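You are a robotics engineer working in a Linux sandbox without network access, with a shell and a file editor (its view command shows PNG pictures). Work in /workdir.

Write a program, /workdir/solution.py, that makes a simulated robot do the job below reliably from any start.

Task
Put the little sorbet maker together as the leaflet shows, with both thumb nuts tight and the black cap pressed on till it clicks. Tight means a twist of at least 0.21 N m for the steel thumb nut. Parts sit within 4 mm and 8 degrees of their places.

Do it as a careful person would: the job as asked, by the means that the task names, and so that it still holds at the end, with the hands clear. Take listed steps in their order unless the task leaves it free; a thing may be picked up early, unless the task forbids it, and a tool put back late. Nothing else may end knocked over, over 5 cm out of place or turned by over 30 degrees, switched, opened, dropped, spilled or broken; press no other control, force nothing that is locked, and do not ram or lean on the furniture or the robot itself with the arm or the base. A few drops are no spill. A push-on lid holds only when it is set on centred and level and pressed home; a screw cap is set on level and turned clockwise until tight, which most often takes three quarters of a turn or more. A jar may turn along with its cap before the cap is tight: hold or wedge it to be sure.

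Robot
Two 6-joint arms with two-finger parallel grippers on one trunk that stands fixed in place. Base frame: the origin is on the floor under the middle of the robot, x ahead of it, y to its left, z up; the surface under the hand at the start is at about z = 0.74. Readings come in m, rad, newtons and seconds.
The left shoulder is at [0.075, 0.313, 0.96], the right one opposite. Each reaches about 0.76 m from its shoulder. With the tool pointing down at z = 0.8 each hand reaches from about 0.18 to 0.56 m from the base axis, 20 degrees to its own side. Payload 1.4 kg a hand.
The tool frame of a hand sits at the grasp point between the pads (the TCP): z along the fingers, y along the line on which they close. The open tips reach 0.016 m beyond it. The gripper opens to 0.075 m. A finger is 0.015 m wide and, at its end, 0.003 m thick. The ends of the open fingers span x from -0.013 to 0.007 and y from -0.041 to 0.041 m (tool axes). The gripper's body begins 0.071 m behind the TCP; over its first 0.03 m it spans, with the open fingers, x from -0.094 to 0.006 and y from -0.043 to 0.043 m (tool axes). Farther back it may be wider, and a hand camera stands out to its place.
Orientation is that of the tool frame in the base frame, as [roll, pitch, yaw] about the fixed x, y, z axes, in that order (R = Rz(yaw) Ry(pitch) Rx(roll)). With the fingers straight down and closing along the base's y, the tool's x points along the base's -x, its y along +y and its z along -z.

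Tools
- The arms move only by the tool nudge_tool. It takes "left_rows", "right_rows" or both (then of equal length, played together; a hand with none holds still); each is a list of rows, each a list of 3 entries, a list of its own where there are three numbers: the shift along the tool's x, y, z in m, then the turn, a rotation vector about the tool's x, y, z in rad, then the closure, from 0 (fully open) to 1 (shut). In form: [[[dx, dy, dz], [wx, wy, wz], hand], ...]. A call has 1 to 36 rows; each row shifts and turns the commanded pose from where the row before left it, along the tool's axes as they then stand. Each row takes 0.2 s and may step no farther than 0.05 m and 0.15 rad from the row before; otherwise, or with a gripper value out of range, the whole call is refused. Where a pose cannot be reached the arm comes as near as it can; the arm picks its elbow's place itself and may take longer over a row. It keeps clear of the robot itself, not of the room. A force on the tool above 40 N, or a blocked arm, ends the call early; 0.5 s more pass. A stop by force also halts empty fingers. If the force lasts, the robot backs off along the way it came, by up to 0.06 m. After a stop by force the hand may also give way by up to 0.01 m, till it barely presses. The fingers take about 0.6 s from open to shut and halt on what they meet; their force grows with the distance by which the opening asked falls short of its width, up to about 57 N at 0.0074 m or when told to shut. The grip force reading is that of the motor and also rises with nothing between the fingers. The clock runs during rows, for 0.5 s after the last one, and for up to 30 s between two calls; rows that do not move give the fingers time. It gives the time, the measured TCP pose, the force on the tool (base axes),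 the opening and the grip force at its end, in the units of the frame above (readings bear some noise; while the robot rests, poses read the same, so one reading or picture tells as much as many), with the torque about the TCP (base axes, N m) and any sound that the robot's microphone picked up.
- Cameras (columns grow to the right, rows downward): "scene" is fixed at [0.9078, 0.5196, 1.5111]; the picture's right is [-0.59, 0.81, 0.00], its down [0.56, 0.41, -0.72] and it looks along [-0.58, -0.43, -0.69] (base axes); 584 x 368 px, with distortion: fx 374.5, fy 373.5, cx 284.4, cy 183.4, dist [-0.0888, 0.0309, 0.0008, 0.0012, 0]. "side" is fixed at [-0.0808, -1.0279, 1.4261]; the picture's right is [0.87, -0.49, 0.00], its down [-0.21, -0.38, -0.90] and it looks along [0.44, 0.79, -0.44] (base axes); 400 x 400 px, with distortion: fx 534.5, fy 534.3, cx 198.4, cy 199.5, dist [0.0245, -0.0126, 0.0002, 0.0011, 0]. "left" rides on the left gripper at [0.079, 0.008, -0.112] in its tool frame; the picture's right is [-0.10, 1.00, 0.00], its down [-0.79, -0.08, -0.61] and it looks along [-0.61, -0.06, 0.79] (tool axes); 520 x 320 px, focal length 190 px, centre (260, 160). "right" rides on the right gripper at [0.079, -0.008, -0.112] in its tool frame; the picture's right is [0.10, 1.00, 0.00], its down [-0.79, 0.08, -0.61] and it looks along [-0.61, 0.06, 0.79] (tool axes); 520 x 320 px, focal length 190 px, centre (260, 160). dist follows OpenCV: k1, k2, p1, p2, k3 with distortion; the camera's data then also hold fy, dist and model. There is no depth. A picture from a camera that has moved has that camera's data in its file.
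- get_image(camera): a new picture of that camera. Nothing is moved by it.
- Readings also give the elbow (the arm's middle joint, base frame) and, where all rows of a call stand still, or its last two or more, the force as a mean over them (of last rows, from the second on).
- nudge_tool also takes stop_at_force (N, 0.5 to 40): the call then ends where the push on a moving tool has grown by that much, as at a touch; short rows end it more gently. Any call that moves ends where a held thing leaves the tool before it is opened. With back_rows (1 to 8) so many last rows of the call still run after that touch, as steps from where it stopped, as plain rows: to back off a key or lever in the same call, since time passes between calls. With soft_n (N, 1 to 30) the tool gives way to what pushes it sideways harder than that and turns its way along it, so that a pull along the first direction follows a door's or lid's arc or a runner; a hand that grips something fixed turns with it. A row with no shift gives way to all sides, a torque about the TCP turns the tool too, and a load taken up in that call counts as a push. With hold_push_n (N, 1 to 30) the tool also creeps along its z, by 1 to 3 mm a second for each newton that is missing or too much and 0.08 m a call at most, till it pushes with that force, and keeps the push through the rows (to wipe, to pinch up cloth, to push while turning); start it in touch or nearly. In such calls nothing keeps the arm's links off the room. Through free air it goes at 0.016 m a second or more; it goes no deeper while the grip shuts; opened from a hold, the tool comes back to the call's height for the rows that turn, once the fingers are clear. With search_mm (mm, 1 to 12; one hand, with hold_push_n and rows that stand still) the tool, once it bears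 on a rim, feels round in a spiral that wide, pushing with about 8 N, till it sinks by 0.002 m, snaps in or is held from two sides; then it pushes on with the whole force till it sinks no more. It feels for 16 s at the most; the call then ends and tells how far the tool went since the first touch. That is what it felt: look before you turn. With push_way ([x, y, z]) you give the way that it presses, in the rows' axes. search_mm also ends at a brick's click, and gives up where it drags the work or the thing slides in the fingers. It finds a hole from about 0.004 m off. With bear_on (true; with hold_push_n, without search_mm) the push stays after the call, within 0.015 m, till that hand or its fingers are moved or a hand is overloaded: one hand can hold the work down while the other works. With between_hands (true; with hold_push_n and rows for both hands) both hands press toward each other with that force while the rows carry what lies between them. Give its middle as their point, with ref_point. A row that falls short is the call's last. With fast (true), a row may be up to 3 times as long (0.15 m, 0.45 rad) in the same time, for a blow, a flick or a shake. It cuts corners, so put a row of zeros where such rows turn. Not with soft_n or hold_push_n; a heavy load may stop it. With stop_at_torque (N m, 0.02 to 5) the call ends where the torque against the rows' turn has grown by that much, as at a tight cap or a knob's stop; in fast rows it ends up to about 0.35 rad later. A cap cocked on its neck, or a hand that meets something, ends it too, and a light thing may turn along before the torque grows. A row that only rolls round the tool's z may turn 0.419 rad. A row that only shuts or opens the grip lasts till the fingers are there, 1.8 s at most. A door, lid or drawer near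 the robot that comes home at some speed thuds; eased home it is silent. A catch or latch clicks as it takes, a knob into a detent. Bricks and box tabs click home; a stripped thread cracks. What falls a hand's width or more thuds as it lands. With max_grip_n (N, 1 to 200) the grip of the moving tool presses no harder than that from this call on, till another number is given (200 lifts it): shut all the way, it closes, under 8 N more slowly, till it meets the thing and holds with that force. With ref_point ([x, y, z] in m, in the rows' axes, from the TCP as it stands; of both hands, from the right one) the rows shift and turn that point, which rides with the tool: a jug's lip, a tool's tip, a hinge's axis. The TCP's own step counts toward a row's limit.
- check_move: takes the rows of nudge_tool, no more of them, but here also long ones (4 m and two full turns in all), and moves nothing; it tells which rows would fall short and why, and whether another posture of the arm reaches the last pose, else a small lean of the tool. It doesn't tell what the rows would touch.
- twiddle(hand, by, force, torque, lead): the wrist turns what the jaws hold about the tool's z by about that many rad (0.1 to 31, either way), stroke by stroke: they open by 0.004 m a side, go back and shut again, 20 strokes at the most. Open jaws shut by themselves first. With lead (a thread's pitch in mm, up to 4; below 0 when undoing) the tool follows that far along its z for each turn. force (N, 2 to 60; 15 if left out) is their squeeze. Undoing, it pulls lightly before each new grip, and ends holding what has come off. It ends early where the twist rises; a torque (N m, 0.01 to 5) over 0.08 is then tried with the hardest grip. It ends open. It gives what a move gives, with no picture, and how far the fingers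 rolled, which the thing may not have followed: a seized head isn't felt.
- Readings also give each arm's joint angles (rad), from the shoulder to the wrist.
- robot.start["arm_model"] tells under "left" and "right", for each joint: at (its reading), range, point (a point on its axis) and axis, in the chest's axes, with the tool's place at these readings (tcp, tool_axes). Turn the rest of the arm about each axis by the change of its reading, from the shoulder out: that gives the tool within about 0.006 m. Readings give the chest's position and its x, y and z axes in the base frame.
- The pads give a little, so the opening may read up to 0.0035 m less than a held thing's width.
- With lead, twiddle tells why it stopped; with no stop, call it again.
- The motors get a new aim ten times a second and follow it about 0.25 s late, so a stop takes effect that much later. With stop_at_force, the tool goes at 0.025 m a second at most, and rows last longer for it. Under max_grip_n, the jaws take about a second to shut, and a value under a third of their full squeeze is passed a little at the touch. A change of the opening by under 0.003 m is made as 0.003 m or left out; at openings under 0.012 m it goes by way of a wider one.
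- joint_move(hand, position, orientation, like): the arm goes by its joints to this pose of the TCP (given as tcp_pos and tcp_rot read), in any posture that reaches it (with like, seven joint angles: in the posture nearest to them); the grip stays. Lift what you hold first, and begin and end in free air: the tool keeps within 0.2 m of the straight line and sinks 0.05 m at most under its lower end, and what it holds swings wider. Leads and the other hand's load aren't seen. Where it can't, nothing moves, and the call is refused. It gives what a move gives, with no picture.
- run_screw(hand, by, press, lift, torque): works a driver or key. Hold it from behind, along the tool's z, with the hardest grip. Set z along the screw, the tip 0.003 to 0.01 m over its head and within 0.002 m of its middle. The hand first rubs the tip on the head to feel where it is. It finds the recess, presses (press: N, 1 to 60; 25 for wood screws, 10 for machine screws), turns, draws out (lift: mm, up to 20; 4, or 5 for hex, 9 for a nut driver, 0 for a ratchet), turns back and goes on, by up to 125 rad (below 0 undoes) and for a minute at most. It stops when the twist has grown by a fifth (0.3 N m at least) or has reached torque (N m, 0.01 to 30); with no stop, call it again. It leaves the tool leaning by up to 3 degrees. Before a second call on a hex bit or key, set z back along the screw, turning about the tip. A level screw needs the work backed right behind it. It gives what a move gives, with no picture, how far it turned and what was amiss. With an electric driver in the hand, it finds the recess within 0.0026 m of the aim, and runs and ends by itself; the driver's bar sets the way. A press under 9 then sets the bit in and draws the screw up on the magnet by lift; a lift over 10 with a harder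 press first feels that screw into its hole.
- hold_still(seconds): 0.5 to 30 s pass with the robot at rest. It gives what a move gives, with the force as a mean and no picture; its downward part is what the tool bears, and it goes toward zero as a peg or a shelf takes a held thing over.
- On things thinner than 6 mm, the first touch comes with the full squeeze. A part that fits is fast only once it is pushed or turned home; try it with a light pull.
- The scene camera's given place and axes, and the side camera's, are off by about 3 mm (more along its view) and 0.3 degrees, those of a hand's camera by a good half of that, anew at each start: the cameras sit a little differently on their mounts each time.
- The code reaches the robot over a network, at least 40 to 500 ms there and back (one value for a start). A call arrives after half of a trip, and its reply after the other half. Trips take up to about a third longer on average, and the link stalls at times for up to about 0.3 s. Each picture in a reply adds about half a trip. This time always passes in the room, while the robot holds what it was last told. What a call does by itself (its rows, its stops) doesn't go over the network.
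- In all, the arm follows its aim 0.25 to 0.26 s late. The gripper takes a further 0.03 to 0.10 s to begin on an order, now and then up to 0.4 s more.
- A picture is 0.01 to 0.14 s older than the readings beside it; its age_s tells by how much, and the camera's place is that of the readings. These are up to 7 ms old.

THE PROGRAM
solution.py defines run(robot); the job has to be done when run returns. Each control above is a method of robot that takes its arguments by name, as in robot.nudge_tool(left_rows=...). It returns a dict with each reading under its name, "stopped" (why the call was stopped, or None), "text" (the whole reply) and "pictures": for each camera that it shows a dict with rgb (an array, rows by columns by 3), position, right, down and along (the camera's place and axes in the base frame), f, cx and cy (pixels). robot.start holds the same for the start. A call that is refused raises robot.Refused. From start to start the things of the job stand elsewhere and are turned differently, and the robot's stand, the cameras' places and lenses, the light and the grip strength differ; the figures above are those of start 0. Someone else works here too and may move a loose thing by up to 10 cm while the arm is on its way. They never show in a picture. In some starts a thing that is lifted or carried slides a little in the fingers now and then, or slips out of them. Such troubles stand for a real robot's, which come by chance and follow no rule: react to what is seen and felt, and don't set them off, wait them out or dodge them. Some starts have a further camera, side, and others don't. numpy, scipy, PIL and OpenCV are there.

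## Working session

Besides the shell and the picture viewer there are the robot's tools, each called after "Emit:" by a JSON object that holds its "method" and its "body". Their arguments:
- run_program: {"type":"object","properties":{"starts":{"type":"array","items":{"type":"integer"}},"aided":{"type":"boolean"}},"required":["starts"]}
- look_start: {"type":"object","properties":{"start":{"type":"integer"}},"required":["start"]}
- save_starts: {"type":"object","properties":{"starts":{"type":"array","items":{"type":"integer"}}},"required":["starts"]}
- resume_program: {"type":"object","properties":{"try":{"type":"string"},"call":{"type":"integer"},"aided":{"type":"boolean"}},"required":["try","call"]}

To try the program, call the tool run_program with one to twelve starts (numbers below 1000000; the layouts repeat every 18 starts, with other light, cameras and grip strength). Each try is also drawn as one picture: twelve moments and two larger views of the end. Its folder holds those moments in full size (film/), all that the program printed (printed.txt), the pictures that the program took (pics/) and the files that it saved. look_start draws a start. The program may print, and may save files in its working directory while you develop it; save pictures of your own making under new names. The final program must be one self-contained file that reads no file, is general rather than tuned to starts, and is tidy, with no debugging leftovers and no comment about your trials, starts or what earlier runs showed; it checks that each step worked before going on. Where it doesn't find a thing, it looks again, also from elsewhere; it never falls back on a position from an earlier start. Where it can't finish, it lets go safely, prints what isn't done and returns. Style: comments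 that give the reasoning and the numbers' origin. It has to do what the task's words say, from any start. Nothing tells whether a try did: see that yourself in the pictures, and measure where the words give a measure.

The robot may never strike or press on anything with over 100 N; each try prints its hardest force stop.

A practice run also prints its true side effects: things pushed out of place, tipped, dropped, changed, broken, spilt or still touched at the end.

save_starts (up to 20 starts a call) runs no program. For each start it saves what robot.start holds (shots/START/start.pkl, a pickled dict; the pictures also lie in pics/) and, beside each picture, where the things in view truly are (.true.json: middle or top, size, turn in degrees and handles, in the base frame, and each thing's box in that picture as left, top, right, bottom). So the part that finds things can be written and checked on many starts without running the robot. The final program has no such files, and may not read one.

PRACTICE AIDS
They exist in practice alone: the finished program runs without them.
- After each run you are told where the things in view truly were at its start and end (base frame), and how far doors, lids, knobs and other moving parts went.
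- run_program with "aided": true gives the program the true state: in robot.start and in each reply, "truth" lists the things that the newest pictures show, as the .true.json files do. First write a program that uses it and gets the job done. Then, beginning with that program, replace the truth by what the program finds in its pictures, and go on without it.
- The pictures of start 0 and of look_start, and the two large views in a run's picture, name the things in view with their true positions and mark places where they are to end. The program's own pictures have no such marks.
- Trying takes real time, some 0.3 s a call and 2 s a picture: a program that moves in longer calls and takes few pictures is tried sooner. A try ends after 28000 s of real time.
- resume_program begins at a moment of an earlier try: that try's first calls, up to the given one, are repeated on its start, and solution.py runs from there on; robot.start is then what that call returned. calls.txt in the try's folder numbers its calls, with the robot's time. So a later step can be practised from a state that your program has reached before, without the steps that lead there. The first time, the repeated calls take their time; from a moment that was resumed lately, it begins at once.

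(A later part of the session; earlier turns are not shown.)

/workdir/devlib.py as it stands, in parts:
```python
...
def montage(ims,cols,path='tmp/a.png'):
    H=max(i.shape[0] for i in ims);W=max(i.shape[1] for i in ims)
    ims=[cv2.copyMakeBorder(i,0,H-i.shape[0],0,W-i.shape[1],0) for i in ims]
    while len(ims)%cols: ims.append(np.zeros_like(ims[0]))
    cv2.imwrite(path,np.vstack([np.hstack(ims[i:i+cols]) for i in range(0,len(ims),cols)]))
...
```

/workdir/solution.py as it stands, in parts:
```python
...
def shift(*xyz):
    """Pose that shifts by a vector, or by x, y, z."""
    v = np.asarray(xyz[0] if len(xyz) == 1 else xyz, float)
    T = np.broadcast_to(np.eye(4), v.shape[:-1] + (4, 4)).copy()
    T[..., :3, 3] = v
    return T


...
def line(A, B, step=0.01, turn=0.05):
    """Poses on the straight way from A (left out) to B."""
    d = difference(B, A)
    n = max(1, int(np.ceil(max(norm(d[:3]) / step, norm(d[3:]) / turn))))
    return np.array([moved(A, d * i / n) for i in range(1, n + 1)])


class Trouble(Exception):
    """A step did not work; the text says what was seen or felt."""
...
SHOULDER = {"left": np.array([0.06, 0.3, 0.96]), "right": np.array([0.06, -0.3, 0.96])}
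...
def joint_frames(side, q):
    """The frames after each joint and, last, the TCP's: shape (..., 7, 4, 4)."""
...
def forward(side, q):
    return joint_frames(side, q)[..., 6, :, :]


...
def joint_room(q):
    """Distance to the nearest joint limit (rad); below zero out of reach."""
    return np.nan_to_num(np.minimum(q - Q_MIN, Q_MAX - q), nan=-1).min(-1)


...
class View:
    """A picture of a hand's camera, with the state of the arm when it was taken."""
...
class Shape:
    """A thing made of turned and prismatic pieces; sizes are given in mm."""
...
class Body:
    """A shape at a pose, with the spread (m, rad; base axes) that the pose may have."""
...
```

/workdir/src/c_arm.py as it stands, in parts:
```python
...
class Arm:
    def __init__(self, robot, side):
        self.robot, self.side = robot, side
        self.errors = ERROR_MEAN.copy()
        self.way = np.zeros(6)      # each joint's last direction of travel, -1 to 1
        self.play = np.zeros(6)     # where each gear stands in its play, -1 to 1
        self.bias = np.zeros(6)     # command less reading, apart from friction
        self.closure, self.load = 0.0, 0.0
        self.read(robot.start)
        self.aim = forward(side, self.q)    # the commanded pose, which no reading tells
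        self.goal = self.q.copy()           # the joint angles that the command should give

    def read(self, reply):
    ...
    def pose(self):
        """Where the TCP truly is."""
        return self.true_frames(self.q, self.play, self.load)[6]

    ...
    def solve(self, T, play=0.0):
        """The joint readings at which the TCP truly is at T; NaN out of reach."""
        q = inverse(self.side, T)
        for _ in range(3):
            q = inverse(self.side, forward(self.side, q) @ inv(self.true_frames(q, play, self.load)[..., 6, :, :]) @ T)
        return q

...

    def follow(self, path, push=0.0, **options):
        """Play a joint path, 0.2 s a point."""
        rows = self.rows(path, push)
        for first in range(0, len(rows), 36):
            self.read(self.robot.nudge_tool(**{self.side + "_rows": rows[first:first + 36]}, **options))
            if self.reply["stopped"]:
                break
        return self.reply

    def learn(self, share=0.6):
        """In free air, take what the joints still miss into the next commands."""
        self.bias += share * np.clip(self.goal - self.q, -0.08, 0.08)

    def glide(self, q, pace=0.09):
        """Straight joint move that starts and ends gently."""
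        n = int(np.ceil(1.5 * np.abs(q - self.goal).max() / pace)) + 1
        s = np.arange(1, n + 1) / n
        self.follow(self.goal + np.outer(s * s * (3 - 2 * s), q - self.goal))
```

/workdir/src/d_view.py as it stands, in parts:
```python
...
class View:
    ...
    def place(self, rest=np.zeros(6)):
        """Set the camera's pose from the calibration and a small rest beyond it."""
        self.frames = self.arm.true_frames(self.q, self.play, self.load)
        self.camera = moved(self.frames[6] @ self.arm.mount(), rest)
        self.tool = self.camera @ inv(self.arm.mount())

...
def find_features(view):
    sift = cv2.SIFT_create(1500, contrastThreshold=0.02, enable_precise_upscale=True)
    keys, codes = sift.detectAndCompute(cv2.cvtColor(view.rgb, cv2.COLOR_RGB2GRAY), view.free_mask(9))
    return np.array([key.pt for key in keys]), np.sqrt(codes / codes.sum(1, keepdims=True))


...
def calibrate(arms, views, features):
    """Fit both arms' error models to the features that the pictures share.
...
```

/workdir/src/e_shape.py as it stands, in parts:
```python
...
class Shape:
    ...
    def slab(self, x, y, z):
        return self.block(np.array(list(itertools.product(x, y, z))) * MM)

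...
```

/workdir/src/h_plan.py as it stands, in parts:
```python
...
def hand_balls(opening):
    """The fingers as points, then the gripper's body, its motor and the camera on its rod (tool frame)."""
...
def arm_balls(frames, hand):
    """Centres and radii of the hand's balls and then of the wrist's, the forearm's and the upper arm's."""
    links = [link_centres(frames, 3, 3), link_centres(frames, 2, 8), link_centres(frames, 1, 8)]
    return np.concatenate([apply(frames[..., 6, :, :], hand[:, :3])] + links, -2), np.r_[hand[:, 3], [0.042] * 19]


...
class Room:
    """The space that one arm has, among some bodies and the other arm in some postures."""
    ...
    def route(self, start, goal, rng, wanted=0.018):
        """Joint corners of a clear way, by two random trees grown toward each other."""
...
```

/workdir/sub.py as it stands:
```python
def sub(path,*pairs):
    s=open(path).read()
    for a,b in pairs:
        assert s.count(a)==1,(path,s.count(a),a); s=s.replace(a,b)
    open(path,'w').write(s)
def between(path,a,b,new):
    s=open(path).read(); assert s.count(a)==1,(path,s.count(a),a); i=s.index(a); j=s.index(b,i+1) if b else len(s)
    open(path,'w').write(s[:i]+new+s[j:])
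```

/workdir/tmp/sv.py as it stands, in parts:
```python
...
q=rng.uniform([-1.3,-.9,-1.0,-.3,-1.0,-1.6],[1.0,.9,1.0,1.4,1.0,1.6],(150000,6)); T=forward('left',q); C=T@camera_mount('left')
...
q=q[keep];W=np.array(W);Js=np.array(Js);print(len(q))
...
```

```bash
cd /workdir; cat devlib.py dev.py build.sh sub.py; echo ------; cat t2.py; echo -----; cat t3.py; echo ------; cat tmp/s1.py; echo -----; cat tmp/sv.py
```

```text
from dev import *
import types,os
def arms_of(st):
    rb=types.SimpleNamespace(start=st); return {h:Arm(rb,h) for h in('left','right')}
def load9(path):
    st,log=pickle.load(open(path,'rb')); A=arms_of(st); V=[]
    for l in log:
        a=A[l['h']]
        if 'cmd' in l:
            a.read(l['r']); a.play=np.sign(l['cmd'][0]-np.array(l['r'][l['h']+'_joint angles'])[[0,1,3,4,5,6]])*([-1,1,1,1,1,-1] if l['h']=='left' else [1,1,1,1,-1,1])
        else: a.play=l['play']; a.opening=l['opening']
        v=View(a,l['pic']); v.tag=l.get('tag',''); v.l=l; V.append(v)
    return st,A,V
def calibrated(path,redo=False):
    st,A,V=load9(path); c=path.replace('log.pkl','cal.pkl')
    if redo or not os.path.exists(c):
        t=time.time();n=calibrate(list(A.values()),V,[find_features(v) for v in V]); print(path,time.time()-t,n)
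        pickle.dump(([a.errors for a in A.values()],[v.rest for v in V]),open(c,'wb'))
    e,r=pickle.load(open(c,'rb'))
    for a,x in zip(A.values(),e): a.errors=x
    for v,x in zip(V,r): v.rest=x; v.place(x)
    return st,A,V
def truth(st):
    tr={}
    for t in st['truth']: tr.setdefault(t['name'],[]).append(t)
    return tr
def overlay(view,bodies,scale=4,box=None,others=(),draw=True,pad=10,size=None):
    im=view.rgb[...,::-1]; P=[visible_edges(view,b,[o for o in (*bodies,*others) if o is not b])[1] for b in bodies]
    if box is None:
        a=np.vstack(P) if sum(map(len,P)) else np.array([[0,0],[519,319]]); lo=np.maximum(a.min(0)-pad,0).astype(int); hi=np.minimum(a.max(0)+pad,[520,320]).astype(int)
    else: lo,hi=np.array(box[:2]),np.array(box[2:])
    if size: scale=size/max(hi-lo)
    im=cv2.resize(im[lo[1]:hi[1],lo[0]:hi[0]],None,fx=scale,fy=scale,interpolation=cv2.INTER_CUBIC)
    if draw:
        for p,c in zip(P,[(255,0,255),(255,255,0),(0,255,255),(0,0,255)]*5):
            for u in (p-lo+0.5)*scale-0.5: cv2.circle(im,tuple(np.round(u*4).astype(int)),3,c,-1,cv2.LINE_AA,2)
    return cv2.rotate(im,cv2.ROTATE_180)
def montage(ims,cols,path='tmp/a.png'):
    H=max(i.shape[0] for i in ims);W=max(i.shape[1] for i in ims)
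    ims=[cv2.copyMakeBorder(i,0,H-i.shape[0],0,W-i.shape[1],0) for i in ims]
    while len(ims)%cols: ims.append(np.zeros_like(ims[0]))
    cv2.imwrite(path,np.vstack([np.hstack(ims[i:i+cols]) for i in range(0,len(ims),cols)]))
def crop(view,c,r,size=400):
    u,d=view.project(np.array(c)); k=r/d*view.f
    M=np.array([[-2*k/size,0,u[0]+k],[0,-2*k/size,u[1]+k]])
    return cv2.warpAffine(view.rgb[...,::-1],M,(size,size),flags=cv2.INTER_CUBIC|cv2.WARP_INVERSE_MAP)
def dimfit(views,maker,params,pose,free=None,reaches=(4,3,2,2,1.5,1.5,1,1,0.8,0.8,0.8),spread=None,others=(),sig=3.0,verbose=True):
    """fit pose + dimensions; maker(**params)->Shape"""
    params=dict(params); free=list(params) if free is None else free; p0=dict(params); n=len(free)
    spread=np.r_[[0.01]*3,[0.01,0.01,0.1]] if spread is None else np.array(spread)
    stiff=np.r_[spread,[sig]*n,np.tile(VIEW_SPREAD,len(views))]**-2.0
    rests=np.zeros((len(views),6)); pose0=pose
    for reach in reaches:
        S=maker(**params); H=np.diag(stiff); g=stiff*np.r_[difference(pose,pose0),[params[k]-p0[k] for k in free],rests.ravel()]
        Sd=[]
        for k in free:
            for d in (1e-3,-1e-3):
                s=maker(**{**params,k:params[k]+d})
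                if len(s.points)==len(S.points): break
            Sd.append((s,d))
        fo=to=0
        for k,v in enumerate(views):
            v.place(v.rest+rests[k]); b=Body(S,pose)
            pts,px,nr,w=visible_edges(v,b,others)
            if len(pts)==0: continue
            eye=apply(inv(pose),v.camera[:3,3]); allp=S.edges_from(eye)[0]
            from scipy.spatial import cKDTree
            idx=cKDTree(apply(pose,allp)).query(pts)[1]
            off,s=edge_offsets(v,px,nr,reach); fo+=w@(s*np.exp(-.5*(off/.7)**2)); to+=w.sum()
            w=w*s/(1+(off/reach)**2)**2/(0.5*reach)**2
            bp=(nr[:,None]@v.by_point(pts))[:,0]
            J=np.zeros((len(pts),len(stiff))); J[:,:3]=bp; J[:,3:6]=np.cross(pts-pose[:3,3],bp)
            for j,(sd,d) in enumerate(Sd):
                q=sd.edges_from(eye)[0]
                if len(q)==len(allp): J[:,6+j]=(((q-allp)[idx]/d@pose[:3,:3].T)*bp).sum(1)
            J[:,6+n+6*k:6+n+6*k+6]=np.c_[-bp,-np.cross(pts-v.camera[:3,3],bp)]
            H+=J.T*w@J; g-=J.T@(w*off)
        C=np.linalg.inv(H); st=-C@g; pose=moved(pose,st[:6])
        for j,k in enumerate(free): params[k]+=st[6+j]
        rests+=st[6+n:].reshape(-1,6)
    for k,v in enumerate(views): v.place(v.rest+rests[k])
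    sd=np.sqrt(np.diag(C))
    if verbose: print('pos',pose[:3,3],'yaw %.1f tilt %.1f score %.2f'%(heading(pose)/DEG,tilt(pose)/DEG,fo/to),' '.join('%s=%.2f(%.2f)'%(k,params[k],sd[6+j]) for j,k in enumerate(free)))
    return Body(maker(**params),pose),params
def ortho(V,z,x0,x1,y0,y1,step=0.001,n=None):
    X,Y=np.meshgrid(np.arange(x1,x0,-step),np.arange(y1,y0,-step),indexing='ij'); P=np.dstack([X,Y,0*X+z]); S=[]
    for v in V:
        px,d=v.project(P); ok=(sample(v.clear,px)>.99)&(d>0.05)&(d<0.55)
        if ok.mean()>0.05: S.append(np.where(ok[...,None],sample(v.rgb,px).astype(np.float32),np.nan))
    import warnings; warnings.simplefilter('ignore')
    return np.nan_to_num(np.nanmedian(S,0)).astype(np.uint8)[...,::-1].copy()
def layout(s):
    out={}
    for f in glob.glob(f'/workdir/shots/{s}/pics/*.true.json'):
        j=json.load(open(f)); j=j if isinstance(j,list) else j.get('things',j)
        for t in j:
            l=out.setdefault(t['name'],[])
            if not any(np.allclose(t['centre'],u['centre']) for u in l): l.append(t)
    return out
NAMES={'little sorbet pail':PAIL,'little cream can':CAN,'little dasher':DASHER,'can lid':LID,'iron bridge':BRIDGE,'little crank':CRANK,'steel thumb nut':NUT,'shaft cap':CAP}
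def middle(S): return (S.points.min(0)+S.points.max(0))/2 if S is not CAP else np.array([0,0,.01])
def sub(path,*pairs):
    s=open(path).read()
    for a,b in pairs:
        assert s.count(a)==1,(path,s.count(a),a); s=s.replace(a,b)
    open(path,'w').write(s)
import glob
for _f in sorted(glob.glob('/workdir/src/*.py')): exec(compile(open(_f).read(),_f,'exec'))
import pickle,sys,time,json
np.set_printoptions(precision=4, suppress=True, linewidth=170)
#!/bin/bash
# build.sh main.py : solution.py = src/*.py + main
cat src/*.py $1 > solution.py; python3 -m py_compile solution.py
def sub(path,*pairs):
    s=open(path).read()
    for a,b in pairs:
        assert s.count(a)==1,(path,s.count(a),a); s=s.replace(a,b)
    open(path,'w').write(s)
def between(path,a,b,new):
    s=open(path).read(); assert s.count(a)==1,(path,s.count(a),a); i=s.index(a); j=s.index(b,i+1) if b else len(s)
    open(path,'w').write(s[:i]+new+s[j:])
------
import pickle
def hand_pose(p,az,pitch,roll=0): return shift(np.array(p,float))@spin(2,az)@spin(1,-pitch)@spin(2,roll)@spin(1,np.pi)
def run(robot):
    A={h:Arm(robot,h) for h in('left','right')}; log=[]
    tr={}
    for t in robot.start['truth']: tr.setdefault(t['name'],[]).append(np.array(t['centre']))
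    def pic(a,tag,cam=None):
        a=cam or a
        p=robot.get_image(camera=a.side)['pictures'][a.side]
        log.append(dict(h=a.side,tag=tag,pic=p,play=a.play.copy(),opening=a.opening,q={h:A[h].q.copy() for h in A},op={h:A[h].opening for h in A}))
    def go(a,T,zmin):
        q=inverse(a.side,T)
        if joint_room(q)<0.06: return False
        path=a.goal+np.outer(np.linspace(0,1,20),q-a.goal)
        F=forward(a.side,path)
        if F[:,2,3].min()<zmin: return False
        import copy; b=copy.copy(a); rows=b.rows(path[1:])
        if len(rows)>36 or 'every' not in robot.check_move(**{a.side+'_rows':rows})['text']: return False
        a.glide(q); a.learn(0.3); return True
    park={h:hand_pose([0.26,sg*0.48,1.03],sg*0.5,0.3) for h,sg in(('left',1),('right',-1))}
    for h in A: print(go(A[h],park[h],0.98))
    def orbit(h,tag,c,ztip,azs,pitches,zsafe):
        a=A[h]; az0=np.arctan2(c[1]-SHOULDER[h][1],c[0]-0.06)
        up=hand_pose([c[0]-0.03*np.cos(az0),c[1]-0.03*np.sin(az0),1.04],az0,0.75)
        go(a,up,min(zsafe,a.pose[2,3]-0.01)); n=0
        for pit in pitches:
            for az in azs:
                # target 22 degrees above the optical axis, TCP at height ztip
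                T=hand_pose([0,0,0],az0+az,pit); C=T@camera_mount(h); d=C[:3,:3]@unit(np.array([0,-0.4,1]))
                dist=max(0.15,(ztip+C[2,3]-c[2])/-d[2])
                if dist>0.33: continue
                T=shift(c-d*dist-C[:3,3])@T
                if go(a,T,ztip-0.012): pic(a,tag); n+=1
            azs=azs[::-1]
        print(tag,n,go(a,up,ztip-0.012))
    P=tr['little sorbet pail'][0]; L,R='left','right'
    azs=[-1.2,-0.6,0,0.6,1.2]
    orbit(L,'nut',tr['steel thumb nut'][0],0.83,[-0.7,0,0.7],[0,0.45,0.8],1.0)
    orbit(L,'crank',tr['little crank'][0],0.85,azs,[0.1,0.7],1.0)
    orbit(L,'bridge',tr['iron bridge'][0],0.85,[-0.6,0,0.6],[0.2,0.6],1.0)
    orbit(L,'cap',tr['shaft cap'][0],0.82,[0.0,0.7],[0.0,0.6],1.0)
    orbit(L,'pail',P+[0,0,0.05],0.98,[-0.5,0,0.5],[0.3,0.7],1.0)
    orbit(L,'stud',P+[0,0.098,0.09],0.965,[-0.6,0,0.6],[0.4,0.9],1.0)
    go(A[L],hand_pose([0.36,0.2,1.05],-0.3,0.6),0.98)
    orbit(R,'lid',tr['can lid'][0],0.86,[-0.5,0,0.5],[0.0,0.5],1.0)
    orbit(R,'can',tr['little cream can'][0]+[0,0,0.05],0.97,[-0.3,0.3],[0.3,0.7],1.0)
    orbit(R,'shaft',tr['little dasher'][0]+[0,0,0.08],0.965,[-0.8,0,0.8],[0.4,0.9],1.0)
    orbit(R,'pail',P+[0,0,0.05],0.98,[-0.5,0,0.5],[0.3,0.7],1.0)
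    # the hands as seen by each other, at several openings
    print(go(A[L],hand_pose([0.40,0.10,1.04],0,0.7),0.98))
    for az,p in((1.2,[0.38,-0.12,1.1]),(0.8,[0.3,-0.1,1.14]),(1.5,[0.42,-0.1,1.02])):
        if go(A[R],hand_pose(p,az,0.9),0.98): pic(A[R],'hand')
    for c in(0.5,1.0):
        A[L].closure=c; A[L].follow([A[L].goal]*3); pic(A[L],'fingers'); pic(A[R],'hand')
    pickle.dump((robot.start,log),open('log.pkl','wb'))
-----
import pickle,copy
def hand_pose(p,az,pitch,roll=0): return shift(np.array(p,float))@spin(2,az)@spin(1,-pitch)@spin(2,roll)@spin(1,np.pi)
def run(robot):
    A={h:Arm(robot,h) for h in('left','right')}; log=[]; rng=np.random.default_rng(0)
    park={h:inverse(h,hand_pose([0.26,sg*0.55,1.05],sg*0.8,0.5)) for h,sg in(('left',1),('right',-1))}
    mid={h:inverse(h,hand_pose([0.42,sg*0.2,1.05],-sg*0.2,0.6)) for h,sg in(('left',1),('right',-1))}
    for h,o,n,other in(('left','right',350,park),('right','left',100,park),('right','left',200,mid)):
        a=A[h]; A[o].glide(other[o]); a.glide(mid[h])
        for k in range(n):
            while True:
                q=rng.uniform(Q_MIN+.03,Q_MAX-.03); T=forward(h,q); p=T[:3,3]
                if other is mid:
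                    if norm(p-A[o].pose[:3,3])<0.2 and T[2,2]<0: break
                elif 0.08<p[0]<0.36 and 0.75<p[2]<1.2 and abs(p[1])<0.6 and T[2,2]<0.1: break
            s=np.linspace(0,1,37)[1:]**0.6; path=a.goal+np.outer(s,q-a.goal); rows=[]; P=a.aim
            for B in forward(h,path):
                d=difference(inv(P)@B,np.eye(4)); rows.append([d[:3].tolist(),d[3:].tolist(),0]); P=B
            try: t=robot.check_move(**{h+'_rows':rows})['text']
            except robot.Refused as e: t='REFUSED '+str(e)
            log.append((h,path,A[o].q.copy(),t))
    pickle.dump(log,open('log.pkl','wb'))
------
import sys; sys.path.insert(0,'/workdir')
from devlib import *
BOARD=Shape('board',2,folds=1).box((-160,30),250,(0,8))
for path in ['005_start0','005_start1','005_start9','005_start16']:
    st,A,V=calibrated(f'runs/{path}/log.pkl'); tr=truth(st); V=V[:11]+V[26:37]; print(path)
    t0=time.time(); plan=Plan(V,(.2,-.58),(.68,.58)); plan.border=100
    c=plan.scan(BOARD,[upright([0,0,TABLE],y*DEG) for y in range(-4,5)],[],4); B=[refine(V,BENCH,P,[]) for P in c]; print('  ',[(b.position[:2].round(3).tolist(),round(float(b.score),2)) for b in B]); found=[max(B,key=lambda b:b.score)]
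    for S in (PAIL,CAN,LID,DASHER,BRIDGE,CRANK,CAP,NUT):
        name=[k for k in NAMES if NAMES[k] is S][0]
        t0=time.time(); step={'pail':3,'dasher':8,'bridge':2,'crank':4,'nut':12}.get(S.name,360)
        yaws=np.arange(0,360/max(S.folds,1),step)*DEG; zs={'bridge':[.02,.014,.008],'crank':[0,.008],'nut':[0,.008],'cap':[0,.008]}.get(S.name,[0])
        poses=[upright([0,0,TABLE+z],y)@spin(1,t*DEG) for z in zs for y in yaws for t in([0,9] if S is CRANK else [0])]
        c=plan.scan(S,poses,found,6); o=[]; t1=time.time(); B=[]
        for P in c:
            b=refine(V,S,P,found); B.append(b)
            d=min(norm(apply(b.pose,middle(S))-t['centre']) for t in tr[name]); o.append('%.2f/%.2f%s'%(b.score,tinted(best_views(V,b,found,7),b),'*%.1f t%d'%(d*1e3,tilt(b.pose)/DEG) if d<.015 else ''))
        found.append(max(B,key=lambda b:b.score))
        print('  ',S.name,[t['tilt'] for t in tr[name]],' '.join(o),'%.1fs %.1fs'%(t1-t0,time.time()-t1))
-----
import sys; sys.path.insert(0,'/workdir')
from devlib import *
st,A,V=load9('runs/005_start1/log.pkl'); a=A['left']; rng=np.random.default_rng(1)
UNK=Body(Shape('u').slab((180,900),(-800,800),(700,945)).slab((520,900),(-800,800),(700,1010)),np.eye(4))
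room=Room(a,[UNK],0.075)
q=rng.uniform([-1.3,-.9,-1.0,-.3,-1.0,-1.6],[1.0,.9,1.0,1.4,1.0,1.6],(150000,6)); T=forward('left',q); C=T@camera_mount('left')
ok=(C[:,2,3]<1.22)&(C[:,2,3]>1.0)&(T[:,2,3]>0.97)&(C[:,2,2]<-0.15)&(C[:,0,3]>0.12)&(T[:,1,3]>-0.05)&(C[:,1,3]>0)&(C[:,1,3]<.58)&(C[:,2,1]>-0.1); q=q[ok]; print(len(q))
t0=time.time(); q=q[:6000]; g=np.concatenate([room.gap(x) for x in np.array_split(q,20)]); print(time.time()-t0); q=q[g>0.025]; print(len(q))
pts=grid([.2,.5,0],.05)+[.42,0,.76]; pts=np.vstack([pts,grid([.12,.3,0],.06)+[.42,-.15,.9],grid([.12,.3,0],.06)+[.42,.15,.9]]); v=V[0]; clear=v.clear; W=[];Js=[];keep=[];Dr=[]
for k,x in enumerate(q):
    v.q=x; v.place(); px,d=v.project(pts); r=pts-v.camera[:3,3]; dist=norm(r)
    w=(sample(clear,px)>.99)*(d>.05)*(-r[:,2]/dist)**.5*(0.3/np.maximum(dist,.25))**2
    if w.sum()>35: W.append(w);Js.append(v.by_errors()/VIEW_SPREAD[:,None]); keep.append(k); Dr.append(unit(r))
q=q[keep];W=np.array(W);Js=np.array(Js);print(len(q))
mir=np.array([np.argmin(norm(pts-p*[1,-1,1])) for p in pts]); W=W+W[:,mir]
I=np.einsum('kia,kib->kab',Js,Js); I0=np.diag(ERROR_SPREAD**-2.)
# work poses
hp=lambda p,az,pi:shift(np.array(p,float))@spin(2,az)@spin(1,-pi)@spin(1,np.pi); Jw=[]
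while len(Jw)<60:
    x=inverse('left',hp([rng.uniform(.28,.58),rng.uniform(-.1,.42),rng.choice([.76,.94])],rng.uniform(-1.5,1.5),rng.uniform(0,.8)))
    if joint_room(x)>.05: v.q=x; v.place(); Jw.append(v.by_errors()*np.array([1,1,1,.15,.15,.15])[:,None])
M=np.einsum('kia,kib->ab',np.array(Jw),np.array(Jw))/60
def cost(Is,Ws): return np.sqrt(np.einsum('...ab,ab->...',np.linalg.inv(Is+I0),M))*1e3, -np.log(.3+Ws).mean(-1)
N=12; sel=list(rng.choice(len(q),N))
for it in range(5):
    for i in range(N):
        o=sel[:i]+sel[i+1:]; c1,c2=cost(I[o].sum(0)+I,W[o].sum(0)+W); sel[i]=int(np.argmin(np.log(c1)+1.2*c2))
    print(cost(I[sel].sum(0),W[sel].sum(0)),np.percentile(W[sel].sum(0),[0,10,50]))
Q=q[sel]; import itertools
order=list(range(N)); home=inverse('left',hp([.26,.48,1.05],.5,.3)); L=lambda o:np.abs(np.diff(np.vstack([Q[o],home]),axis=0)).max(1).sum()
for it in range(20000):
    i,j=sorted(rng.choice(N+1,2,replace=False)); o=order[:i]+order[i:j][::-1]+order[j:]
    if L(o)<L(order)+rng.exponential(.2*(1-it/15000) if it<15000 else 1e-9): order=o
Q=Q[order]; print(L(order)); print(np.round(Q,2).tolist()); print((forward('left',Q)@camera_mount('left'))[:,:3,3].round(2).tolist())
```

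View /workdir/start0/pics/000_scene.png

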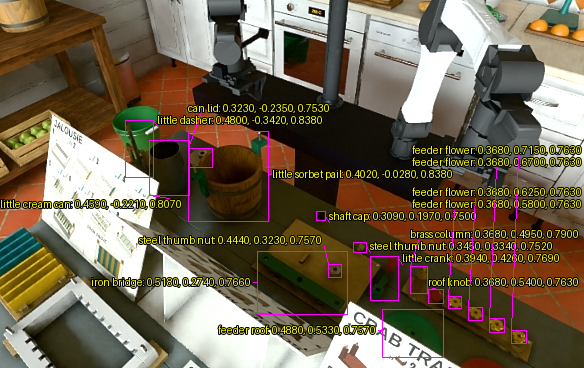

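```bash
cd /workdir; python3 - <<'E'
from sub import *
sub('tmp/sv.py',("sel[i]=int(np.argmin(np.log(c1)+1.2*c2))","sel[i]=int(np.argmin(np.log(c1)+1.2*c2+(np.abs(q[:,None]-q[o]).max(2).min(1)<0.45)))"))
E
(time python3 tmp/sv.py) 2>&1 | tail -12
```

```text
(np.float64(0.6200995419436912), np.float64(-1.5783666233908349)) [1.4638 2.4825 4.3916]
(np.float64(0.6079529772458366), np.float64(-1.58335357343884)) [1.0022 2.5421 4.3978]
(np.float64(0.6079529772458366), np.float64(-1.58335357343884)) [1.0022 2.5421 4.3978]
(np.float64(0.6079529772458366), np.float64(-1.58335357343884)) [1.0022 2.5421 4.3978]
(np.float64(0.6079529772458366), np.float64(-1.58335357343884)) [1.0022 2.5421 4.3978]
18.351898182443538
[[-0.55, 0.59, -0.57, 0.98, -0.44, 1.59], [-0.6, 0.31, 0.04, 1.35, 0.68, 1.42], [-0.27, -0.47, 0.69, 0.72, 0.39, 1.47], [-0.24, -0.79, 0.28, 1.32, -0.11, 1.43], [-0.44, 0.17, 0.22, 1.28, 0.86, 0.44], [-0.18, -0.59, 0.72, 0.73, -0.01, -0.35], [-0.3, -0.14, 0.82, -0.17, -0.79, -1.19], [0.82, 0.38, -0.07, 1.38, -0.67, -1.46], [-0.76, 0.32, -0.21, 1.28, -0.11, -1.09], [-0.81, 0.5, -0.44, 1.25, 0.03, -0.63], [-0.86, 0.73, -0.97, 1.37, 0.21, 0.02], [-0.05, 0.08, 0.03, 1.38, -0.26, 0.05]]
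[[0.55, 0.11, 1.09], [0.41, 0.22, 1.15], [0.28, 0.38, 1.13], [0.19, 0.39, 1.21], [0.27, 0.29, 1.13], [0.17, 0.24, 1.03], [0.23, 0.12, 1.05], [0.39, 0.46, 1.15], [0.21, 0.0, 1.12], [0.24, 0.02, 1.08], [0.31, 0.04, 1.11], [0.24, 0.29, 1.12]]

real	0m7.141s
user	0m6.882s
sys	0m0.886s
```

```bash
cd /workdir; (time python3 tmp/s1.py) 2>&1 | tail -48
```

```text
005_start0
   [([0.516, 0.276], 0.5), ([0.411, 0.281], 0.27), ([0.411, 0.03], 0.3), ([0.412, -0.291], 0.25)]
   pail [0] 0.71/0.86*0.8 t0 0.26/0.26 0.22/0.58 0.20/0.48 0.22/0.10 0.18/0.41 8.7s 2.4s
   can [0] 0.74/1.00*1.6 t0 0.34/1.00 0.23/1.00 0.33/1.00 0.28/1.00 0.23/1.00 0.0s 1.2s
   lid [0] 0.84/1.00*1.0 t0 0.31/1.00 0.32/1.00 0.19/1.00 0.25/1.00 0.22/1.00 0.0s 1.2s
   dasher [0] 0.62/1.00*1.3 t0 0.23/1.00 0.23/1.00 0.23/1.00 0.24/1.00 0.23/1.00 0.2s 2.7s
   bridge [0] 0.76/1.00*0.3 t0 0.60/1.00 0.43/0.47 0.52/0.83 0.48/0.70 0.46/0.66 1.0s 1.5s
   crank [9] 0.64/0.96*1.1 t9 0.21/0.10 0.30/0.43 0.48/0.00 0.40/0.00 0.45/0.00 2.2s 1.6s
   cap [0] 0.82/1.00*6.1 t3 0.00/0.23 0.23/0.00 0.63/0.30 0.55/0.71 0.61/0.06 0.0s 0.7s
   nut [0, 63] 0.73/1.00*1.3 t1 0.41/1.00 0.40/1.00 0.42/1.00 0.43/1.00*13.5 t4 0.41/1.00*12.1 t3 0.0s 1.2s
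005_start1
   [([0.567, 0.278], 0.55), ([0.458, 0.278], 0.27), ([0.458, 0.025], 0.29), ([0.534, 0.277], 0.33)]
   pail [0] 0.73/0.88*1.8 t0 0.20/0.45 0.18/0.44 0.22/0.41 0.22/0.12 0.21/0.10 8.2s 2.3s
   can [0] 0.64/1.00*0.4 t1 0.36/1.00 0.34/1.00 0.37/1.00 0.33/1.00 0.19/1.00 0.0s 1.1s
   lid [0] 0.89/1.00*0.6 t1 0.41/1.00 0.58/1.00 0.34/1.00 0.29/1.00 0.26/1.00 0.0s 1.2s
   dasher [0] 0.64/1.00*1.2 t0 0.26/1.00 0.27/1.00 0.21/1.00 0.31/1.00 0.26/1.00 0.1s 2.8s
   bridge [0] 0.82/1.00*1.0 t0 0.69/1.00*14.9 t1 0.62/0.87 0.60/0.84 0.57/0.76 0.48/0.49 0.9s 1.5s
   crank [9] 0.74/0.99*1.1 t8 0.33/0.00 0.41/0.10 0.36/0.00 0.25/0.00 0.34/0.08 2.0s 1.8s
   cap [0] 0.73/0.97*1.1 t4 0.45/0.56 0.38/0.00 0.41/0.44 0.00/0.00 0.34/0.14 0.0s 0.9s
   nut [0, 0] 0.73/1.00*1.0 t2 0.65/1.00*1.4 t3 0.61/1.00 0.30/1.00 0.38/1.00 0.18/1.00 0.0s 1.3s
005_start9
   [([0.465, 0.226], 0.52), ([0.503, 0.478], 0.3), ([0.46, 0.476], 0.31), ([0.501, 0.228], 0.3)]
   pail [0] 0.69/0.82*1.2 t0 0.15/0.39 0.16/0.35 0.16/0.43 0.16/0.42 0.22/0.48 8.0s 2.4s
   can [0] 0.63/1.00*1.3 t0 0.31/1.00 0.18/1.00 0.28/1.00 0.20/1.00 0.36/1.00 0.0s 1.1s
   lid [0] 0.39/1.00 0.18/1.00 0.86/1.00*2.4 t1 0.18/1.00 0.30/1.00 0.30/1.00 0.0s 1.0s
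   dasher [0] 0.24/1.00 0.59/1.00*0.9 t0 0.27/1.00 0.26/1.00 0.23/1.00 0.26/1.00 0.2s 2.3s
   bridge [0] 0.78/1.00*0.8 t0 0.62/1.00*11.6 t0 0.51/0.81 0.53/0.74 0.55/0.86 0.43/0.50 0.9s 1.4s
   crank [9] 0.69/0.96*0.7 t8 0.45/0.63 0.44/0.30 0.18/0.16 0.44/0.70 0.32/0.00 2.0s 1.6s
   cap [0] 0.68/1.00*1.3 t1 0.39/0.50 0.18/0.69 0.12/0.69 0.54/0.38 0.46/0.24 0.0s 0.8s
   nut [0, 0] 0.60/1.00*2.2 t5 0.66/1.00*1.4 t2 0.38/1.00 0.18/1.00 0.38/1.00 0.40/1.00 0.0s 1.1s
005_start16
   [([0.465, 0.126], 0.64), ([0.503, 0.378], 0.37), ([0.361, 0.126], 0.32), ([0.443, 0.129], 0.45)]
   pail [0] 0.77/0.79*0.6 t0 0.23/0.57 0.27/0.59 0.21/0.67 0.23/0.52 0.23/0.57 7.5s 2.1s
   can [0] 0.72/1.00*1.7 t0 0.38/1.00 0.34/1.00 0.29/1.00 0.35/1.00 0.33/1.00 0.0s 1.0s
   lid [0] 0.76/1.00*1.2 t0 0.38/1.00 0.21/1.00 0.15/1.00 0.41/1.00 0.39/1.00 0.0s 1.0s
   dasher [0] 0.31/1.00 0.28/1.00 0.26/1.00 0.30/1.00 0.28/1.00 0.43/1.00 0.1s 2.2s
   bridge [0] 0.83/1.00*1.3 t0 0.64/1.00 0.63/1.00 0.48/0.51 0.56/0.85 0.51/0.67 0.9s 1.5s
   crank [9] 0.71/0.94*0.8 t8 0.23/0.53 0.33/0.06 0.24/0.00 0.37/0.00 0.25/0.73 1.9s 1.4s
   cap [27] 0.72/0.96*4.4 t19 0.74/0.96*1.0 t20 0.44/0.96 0.32/0.80 0.40/0.00 0.59/0.12 0.0s 0.8s
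   nut [0, 0] 0.73/1.00*0.7 t0 0.71/1.00*0.4 t0 0.50/1.00 0.58/1.00 0.48/1.00 0.35/1.00 0.0s 1.1s

real	1m41.160s
user	1m51.797s
sys	0m3.906s
```

```bash
cd /workdir; python3 - <<'E'
from sub import *
between('src/c_arm.py',"    def follow(self, path",None,'''    def follow(self, path, push=0.0, **options):
        """Play a joint path, 0.2 s a point. Returns why it stopped early, if it did."""
        rows = self.rows(path, push)
        for first in range(0, len(rows), 36):
            self.read(self.robot.nudge_tool(**{self.side + "_rows": rows[first:first + 36]}, **options))
            if self.reply["stopped"]:
                # The robot now takes its rows from about where the hand stands.
                self.aim, self.goal, self.astray = forward(self.side, self.q), self.q.copy(), True
                return self.reply["stopped"]
        return None

    def learn(self, share=0.6):
        """In free air, take what the joints still miss into the next commands."""
        self.bias += share * np.clip(self.goal - self.q, -0.03, 0.03)

    def resync(self):
        """In free air, make the commanded pose known again; joint_move takes absolute poses."""
        angles = Rotation.from_matrix(self.aim[:3, :3]).as_euler("xyz")
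        try:
            self.read(self.robot.joint_move(hand=self.side, position=self.aim[:3, 3].tolist(),
                                            orientation=angles.tolist()))
            self.astray = False
        except self.robot.Refused:
            pass

    def glide(self, corners, pace=0.11):
        """Straight joint moves from corner to corner, each begun and ended gently."""
        path = [self.goal]
        for q in corners:
            n = int(np.ceil(1.5 * np.abs(q - path[-1]).max() / pace)) + 1
            s = np.arange(1, n + 1) / n
            path += list(path[-1] + np.outer(s * s * (3 - 2 * s), q - path[-1]))
        return self.follow(path[1:])

    def straight(self, T, step=0.008):
        """The joint path on which the TCP goes straight from its target to T."""
        path = self.solve(line(self.target, T, step, 6 * step), self.play)
        if joint_room(path).min() < 0:
            raise Trouble("a straight move is out of reach")
        return path
''')
sub('src/c_arm.py',("        self.closure, self.load = 0.0, 0.0\n","        self.closure, self.load = 0.0, 0.0\n        self.astray = False         # whether a stop has made the commanded pose unsure\n"))
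E
cat > src/i_scene.py <<'E'


# ----------------------------------------------------------------------------
# The scene: moving about in it, looking at it and keeping track of its things.
# ----------------------------------------------------------------------------
# Postures of the left arm (the right one mirrors them). The survey's were picked so that their pictures cover
# the table and together pin down the arm's errors; the hand stays above everything that can stand there.
MIRROR = {"left": np.ones(6), "right": np.array([-1, 1, 1, 1, -1, -1])}
PARK = np.array([0.95, -0.15, 0.1, 1.2, 0.0, 0.0])
SURVEY = np.array([[-0.05, 0.08, 0.03, 1.38, -0.26, 0.05], [-0.44, 0.17, 0.22, 1.28, 0.86, 0.44],
                   [-0.60, 0.31, 0.04, 1.35, 0.68, 1.42], [-0.55, 0.59, -0.57, 0.98, -0.44, 1.59],
                   [-0.27, -0.47, 0.69, 0.72, 0.39, 1.47], [-0.24, -0.79, 0.28, 1.32, -0.11, 1.43],
                   [-0.18, -0.59, 0.72, 0.73, -0.01, -0.35], [-0.86, 0.73, -0.97, 1.37, 0.21, 0.02],
                   [-0.81, 0.50, -0.44, 1.25, 0.03, -0.63], [-0.76, 0.32, -0.21, 1.28, -0.11, -1.09],
                   [-0.30, -0.14, 0.82, -0.17, -0.79, -1.19], [0.82, 0.38, -0.07, 1.38, -0.67, -1.46]])
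# Before anything is found: as high as the tallest part, and as the leaflets beyond x = 0.52 m.
UNSEEN = Body(Shape("unseen").slab((180, 900), (-800, 800), (700, 945)).slab((520, 900), (-800, 800), (700, 1010)),
              np.eye(4))


class Scene:
    def __init__(self, robot):
        self.robot = robot
        self.arms = [Arm(robot, side) for side in SHOULDER]
        self.rng = np.random.default_rng(0)
        self.things = [UNSEEN]

    def other(self, arm):
        return self.arms[arm is self.arms[0]]

    def room(self, arm):
        other = self.other(arm)
        centres, radii = arm_balls(joint_frames(other.side, other.q), hand_balls(other.opening))
        return Room(arm, self.things, arm.opening, other=(centres[radii > 0.01], radii[radii > 0.01]))

    def travel(self, arm, q):
        """Go to a posture by a clear way."""
        for attempt in range(3):
            stopped = arm.glide(self.room(arm).route(arm.goal, q, self.rng))
            if not stopped and np.abs(arm.goal - arm.q).max() < 0.05:
                arm.learn(0.4)
                return
            arm.aim, arm.goal = forward(arm.side, arm.q), arm.q.copy()
            arm.resync()
        raise Trouble(f"the {arm.side} arm did not get where it was sent ({stopped})")

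    def park(self, arm):
        self.travel(arm, PARK * MIRROR[arm.side])

    def look(self, arm):
        return View(arm, self.robot.get_image(camera=arm.side)["pictures"][arm.side])

    def survey(self):
        for arm in self.arms:
            if arm.pose[2, 3] < 0.99:
                arm.follow(arm.straight(shift(0, 0, 1.0 - arm.pose[2, 3]) @ arm.target))
        for arm in self.arms:
            self.park(arm)
        views = []
        for arm in self.arms:
            for q in SURVEY:
                self.travel(arm, q * MIRROR[arm.side])
                views.append(self.look(arm))
            self.park(arm)
        return views
E
cat > rec.py <<'E'


import pickle as _pk, time as _tm, traceback as _tb
class Recorder:
    def __init__(s, robot): s._r=robot; s.start=robot.start; s.Refused=robot.Refused; s.log=[]; s.n=0
    def __getattr__(s, name):
        def call(**kw):
            try: r=getattr(s._r,name)(**kw)
            except s.Refused as e: s.log.append((name,kw,('REFUSED',str(e)))); raise
            s.log.append((name,kw,r)); return r
        return call
    def save(s): _pk.dump((s.start,s.log),open('log.pkl','wb'))
E
cat > t4.py <<'E'
def run(robot):
    robot=Recorder(robot); S=Scene(robot)
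    try:
        V=S.survey()
        _pk.dump([(v.arm.side,v.play,v.opening) for v in V],open('views.pkl','wb'))
        print([a.bias.round(4) for a in S.arms], robot.log[-1][2]['t'])
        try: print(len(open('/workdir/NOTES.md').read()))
        except Exception as e: print(e)
    finally: robot.save()
E
cat > build.sh <<'E'
#!/bin/bash
# build.sh mains... : solution.py = src/*.py + mains
cat src/*.py "$@" > solution.py; python3 -m py_compile solution.py
E
./build.sh rec.py t4.py
cat > tmp/r1.py <<'E'
import sys; sys.path.insert(0,'/workdir')
from devlib import *
for s in range(18):
    st=pickle.load(open(f'shots/{s}/start.pkl','rb')); S=Scene(types.SimpleNamespace(start=st)); t0=time.time(); o=[]
    for a in S.arms:
        if a.pose[2,3]<.99: a.q=a.goal=a.straight(shift(0,0,1-a.pose[2,3])@a.target)[-1]
    for a in S.arms:
        q=PARK*MIRROR[a.side]; o.append((S.room(a).gap(a.q).round(3)[0],len(S.room(a).route(a.goal,q,S.rng)))); a.q=a.goal=q
    if s==0:
      print(forward('left',PARK))
      for a in S.arms:
        for q in [*SURVEY,PARK]:
            q=q*MIRROR[a.side]; o.append((S.room(a).gap(q).round(3)[0],len(S.room(a).route(a.goal,q,S.rng)))); a.q=a.goal=q
    print(s,[(float(a),b) for a,b in o],time.time()-t0)
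E
python3 tmp/r1.py
```

```text
[[-0.5309 -0.8134  0.2376  0.223 ]
 [-0.7425  0.5817  0.3323  0.528 ]
 [-0.4085  0.     -0.9128  1.0559]
 [ 0.      0.      0.      1.    ]]
0 [(0.04, 1), (0.04, 1), (0.04, 1), (0.031, 2), (0.04, 1), (0.03, 2), (0.04, 1), (0.04, 1), (0.027, 1), (0.04, 1), (0.029, 1), (0.039, 1), (0.032, 1), (0.04, 1), (0.04, 1), (0.04, 1), (0.031, 2), (0.04, 1), (0.03, 2), (0.04, 1), (0.04, 1), (0.027, 1), (0.04, 1), (0.029, 1), (0.039, 1), (0.032, 1), (0.04, 1), (0.04, 1)] 0.40750598907470703
1 [(0.04, 1), (0.04, 1)] 0.022884368896484375
2 [(0.04, 1), (0.031, 1)] 0.024658679962158203
3 [(0.04, 1), (0.04, 1)] 0.024086713790893555
4 [(0.04, 1), (0.04, 1)] 0.02197098731994629
5 [(0.04, 1), (0.04, 1)] 0.02888345718383789
6 [(0.04, 1), (0.039, 1)] 0.026336669921875
7 [(0.038, 1), (0.04, 1)] 0.02543473243713379
8 [(0.04, 1), (0.04, 1)] 0.02735304832458496
9 [(0.04, 1), (0.04, 1)] 0.028833866119384766
10 [(0.04, 1), (0.04, 1)] 0.021669387817382812
11 [(0.04, 1), (0.031, 1)] 0.027872562408447266
12 [(0.039, 1), (0.04, 1)] 0.027241945266723633
13 [(0.04, 1), (0.04, 1)] 0.021145105361938477
14 [(0.04, 1), (0.04, 1)] 0.02633500099182129
15 [(0.04, 1), (0.04, 1)] 0.022822141647338867
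16 [(0.04, 1), (0.039, 1)] 0.026741981506347656
17 [(0.04, 1), (0.04, 1)] 0.022600650787353516
```

Emit:
{"method": "run_program", "body": {"starts": [0,2], "aided": true}}

```text
start 0: the program ran to its end; ended at 124 s after 52 calls; force stops 0; side effects: none; picture: runs/011_start0/film.png
truly, at the start (base frame, m): little sorbet pail middle [0.402, -0.028, 0.838], turned 167.0 degrees; little cream can middle [0.459, -0.221, 0.807], turned -76.0 degrees; little dasher middle [0.48, -0.342, 0.838], turned 96.0 degrees; can lid middle [0.323, -0.235, 0.753], turned 81.0 degrees; iron bridge middle [0.518, 0.274, 0.766], turned -90.0 degrees; little crank middle [0.394, 0.426, 0.769], turned -178.0 degrees; steel thumb nut middle [0.444, 0.323, 0.757], turned 94.0 degrees; steel thumb nut middle [0.345, 0.334, 0.752], turned -86.0 degrees; shaft cap middle [0.309, 0.197, 0.75], turned 62.0 degrees; brass column middle [0.368, 0.495, 0.79], turned -90.0 degrees; roof knob middle [0.368, 0.54, 0.763], turned -90.0 degrees; feeder flower middle [0.368, 0.58, 0.763], turned -90.0 degrees; feeder flower middle [0.368, 0.625, 0.763], turned -90.0 degrees; feeder flower middle [0.368, 0.67, 0.763], turned -90.0 degrees; feeder flower middle [0.368, 0.715, 0.763], turned -90.0 degrees; feeder roof middle [0.488, 0.533, 0.757], turned -90.0 degrees
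truly, at the end (base frame, m): little sorbet pail middle [0.402, -0.028, 0.838], turned 167.0 degrees; little cream can middle [0.459, -0.221, 0.807], turned -76.0 degrees; little dasher middle [0.48, -0.342, 0.838], turned 96.0 degrees; can lid middle [0.323, -0.235, 0.753], turned 81.0 degrees; iron bridge middle [0.518, 0.274, 0.766], turned -90.0 degrees; little crank middle [0.394, 0.426, 0.769], turned -178.0 degrees; steel thumb nut middle [0.444, 0.323, 0.757], turned 94.0 degrees; steel thumb nut middle [0.345, 0.334, 0.752], turned -86.0 degrees; shaft cap middle [0.309, 0.197, 0.75], turned 62.0 degrees; brass column middle [0.368, 0.495, 0.79], turned -90.0 degrees; feeder flower middle [0.368, 0.58, 0.763], turned -90.0 degrees; roof knob middle [0.368, 0.54, 0.763], turned -90.0 degrees; feeder flower middle [0.368, 0.625, 0.763], turned -90.0 degrees; feeder flower middle [0.368, 0.67, 0.763], turned -90.0 degrees; feeder flower middle [0.368, 0.715, 0.763], turned -90.0 degrees; feeder roof middle [0.488, 0.533, 0.757], turned -90.0 degrees
[array([-0.0031, -0.0011,  0.0018, -0.0019,  0.002 , -0.0025]), array([ 0.0032, -0.0005, -0.0022, -0.0015, -0.0015,  0.0006])] 123.7
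3786

start 2: the program ran to its end; ended at 133 s after 53 calls; force stops 0; side effects: none; picture: runs/011_start2/film.png
truly, at the start (base frame, m): little sorbet pail middle [0.486, 0.09, 0.838], turned 164.0 degrees; little cream can middle [0.502, -0.145, 0.807], turned 38.0 degrees; little dasher middle [0.466, -0.273, 0.838], turned -10.0 degrees; can lid middle [0.36, -0.144, 0.753], turned -115.0 degrees; iron bridge middle [0.569, 0.331, 0.766], turned -94.0 degrees; little crank middle [0.349, 0.365, 0.769], turned -44.0 degrees; steel thumb nut middle [0.456, 0.276, 0.757], turned 142.0 degrees; steel thumb nut middle [0.51, 0.265, 0.757], turned -159.0 degrees; shaft cap middle [0.517, 0.366, 0.758], turned -71.0 degrees; brass column middle [0.418, 0.545, 0.79], turned -90.0 degrees; roof knob middle [0.418, 0.59, 0.763], turned -90.0 degrees; feeder flower middle [0.418, 0.63, 0.763], turned -90.0 degrees; feeder flower middle [0.418, 0.675, 0.763], turned -90.0 degrees; jalousie leaflet middle [0.731, -0.157, 0.873], turned 90.0 degrees; feeder flower middle [0.418, 0.72, 0.763], turned -90.0 degrees; feeder flower middle [0.418, 0.765, 0.763], turned -90.0 degrees
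truly, at the end (base frame, m): little sorbet pail middle [0.486, 0.09, 0.838], turned 164.0 degrees; little cream can middle [0.502, -0.145, 0.807], turned 38.0 degrees; little dasher middle [0.466, -0.273, 0.838], turned -10.0 degrees; can lid middle [0.36, -0.144, 0.753], turned -115.0 degrees; iron bridge middle [0.569, 0.331, 0.766], turned -94.0 degrees; little crank middle [0.349, 0.365, 0.769], turned -44.0 degrees; steel thumb nut middle [0.456, 0.276, 0.757], turned 142.0 degrees; steel thumb nut middle [0.51, 0.265, 0.757], turned -159.0 degrees; shaft cap middle [0.517, 0.366, 0.758], turned -71.0 degrees; brass column middle [0.418, 0.545, 0.79], turned -90.0 degrees; roof knob middle [0.418, 0.59, 0.763], turned -90.0 degrees; feeder flower middle [0.418, 0.63, 0.763], turned -90.0 degrees; feeder flower middle [0.418, 0.675, 0.763], turned -90.0 degrees; feeder flower middle [0.418, 0.72, 0.763], turned -90.0 degrees; feeder flower middle [0.418, 0.765, 0.763], turned -90.0 degrees; feeder roof middle [0.538, 0.583, 0.757], turned -90.0 degrees
[array([-0.0007, -0.0026, -0.0001, -0.0009,  0.0002, -0.0023]), array([ 0.0013, -0.0039,  0.0027, -0.0032,  0.0006,  0.0003])] 132.5
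3786
```

```bash
cd /workdir; cat >> devlib.py <<'E'
def survey_of(run):
    """Scene + calibrated survey views of a recorded run"""
    st,log=pickle.load(open(f'/workdir/runs/{run}/log.pkl','rb')); meta=pickle.load(open(f'/workdir/runs/{run}/views.pkl','rb'))
    S=Scene(types.SimpleNamespace(start=st)); A={a.side:a for a in S.arms}; V=[]; tr={}
    pics=[r for n,k,r in log if n=='get_image']
    for (side,play,op),r in zip(meta,pics):
        a=A[side]; a.play,a.opening=play,op; V.append(View(a,r['pictures'][side]))
        for t in r.get('truth',[]):
            l=tr.setdefault(t['name'],[])
            if not any(np.allclose(t['centre'],u['centre'],atol=.003) for u in l): l.append(t)
    c=f'/workdir/runs/{run}/cal.pkl'
    if not os.path.exists(c):
        t=time.time();n=calibrate(S.arms,V,[find_features(v) for v in V]); print(run,'%.1fs'%(time.time()-t),n)
        pickle.dump(([a.errors for a in S.arms],[v.rest for v in V]),open(c,'wb'))
    e,r=pickle.load(open(c,'rb'))
    for a,x in zip(S.arms,e): a.errors=x.copy(); a.q=a.goal=PARK*MIRROR[a.side]
    for v,x in zip(V,r): v.rest=x; v.place(x)
    return S,V,tr
E
cat > tmp/s2.py <<'E'
import sys; sys.path.insert(0,'/workdir')
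from devlib import *
for run in ['011_start0','011_start2']:
    S,V,tr=survey_of(run)
    print(np.std([v.rest for v in V],0)*1e3)
    for a in S.arms: print((a.errors*1e3).round(1))
montage([cv2.rotate(cv2.resize(v.rgb[...,::-1],None,fx=.75,fy=.75,interpolation=cv2.INTER_AREA),cv2.ROTATE_180) for v in V],4)
E
python3 tmp/s2.py
```

```text
011_start0 2.6s [150  90  83   6 195 103 133  70 169 144  40  52 122 116  21  26  64  82 131  94 138 199 114  17]
[0.3067 0.1681 0.2114 0.5958 0.8009 0.4733]
[  2.9 -18.8 -32.6  64.4   4.5 -63.8   0.    1.7   5.5   5.9  16.   36.6   1.1  -0.    0.8   0.7  -0.   -0.5   3.8   0.8  -2.9  -2.3 -20.7   0.    2.6  -0.3  -2.8   2.1
  -0.9   0. ]
[ -0.5  -7.7 -23.4  29.2  32.1   6.2   0.    1.2   4.6   2.8  16.9  22.5   0.6  -0.3  -0.1  -0.4   0.2  -0.1   2.2  -4.8  -3.1   2.3 -27.3   0.1  -0.8  -1.2   0.4   1.6
  -0.2   0.2]
011_start2 3.5s [196 162  86  27 258 158 136  95 220 196  57  89 110 117  19  22  81  82  76  79 112 163  94  32]
[0.268  0.3007 0.26   0.5965 0.7959 0.8912]
[ 12.2   4.9 -22.8  -0.3 -45.3 -58.5   0.    1.3   4.6   4.7  17.5  46.3   1.   -1.6   0.   -0.6   1.5   0.3   6.1   1.   -4.1   1.3 -30.8   0.6   0.3   1.3  -1.2  -4.7
  -1.   -0.2]
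[ -2.1  -8.2 -19.1 -34.1  11.8 -11.6   0.    1.2   4.1   3.2  18.   16.8   0.6   0.7   1.2   0.    1.1  -0.7  -0.1  -5.   -1.9  -1.  -17.2  -0.1   0.2   0.1   0.7   1.4
   2.3  -0. ]
```

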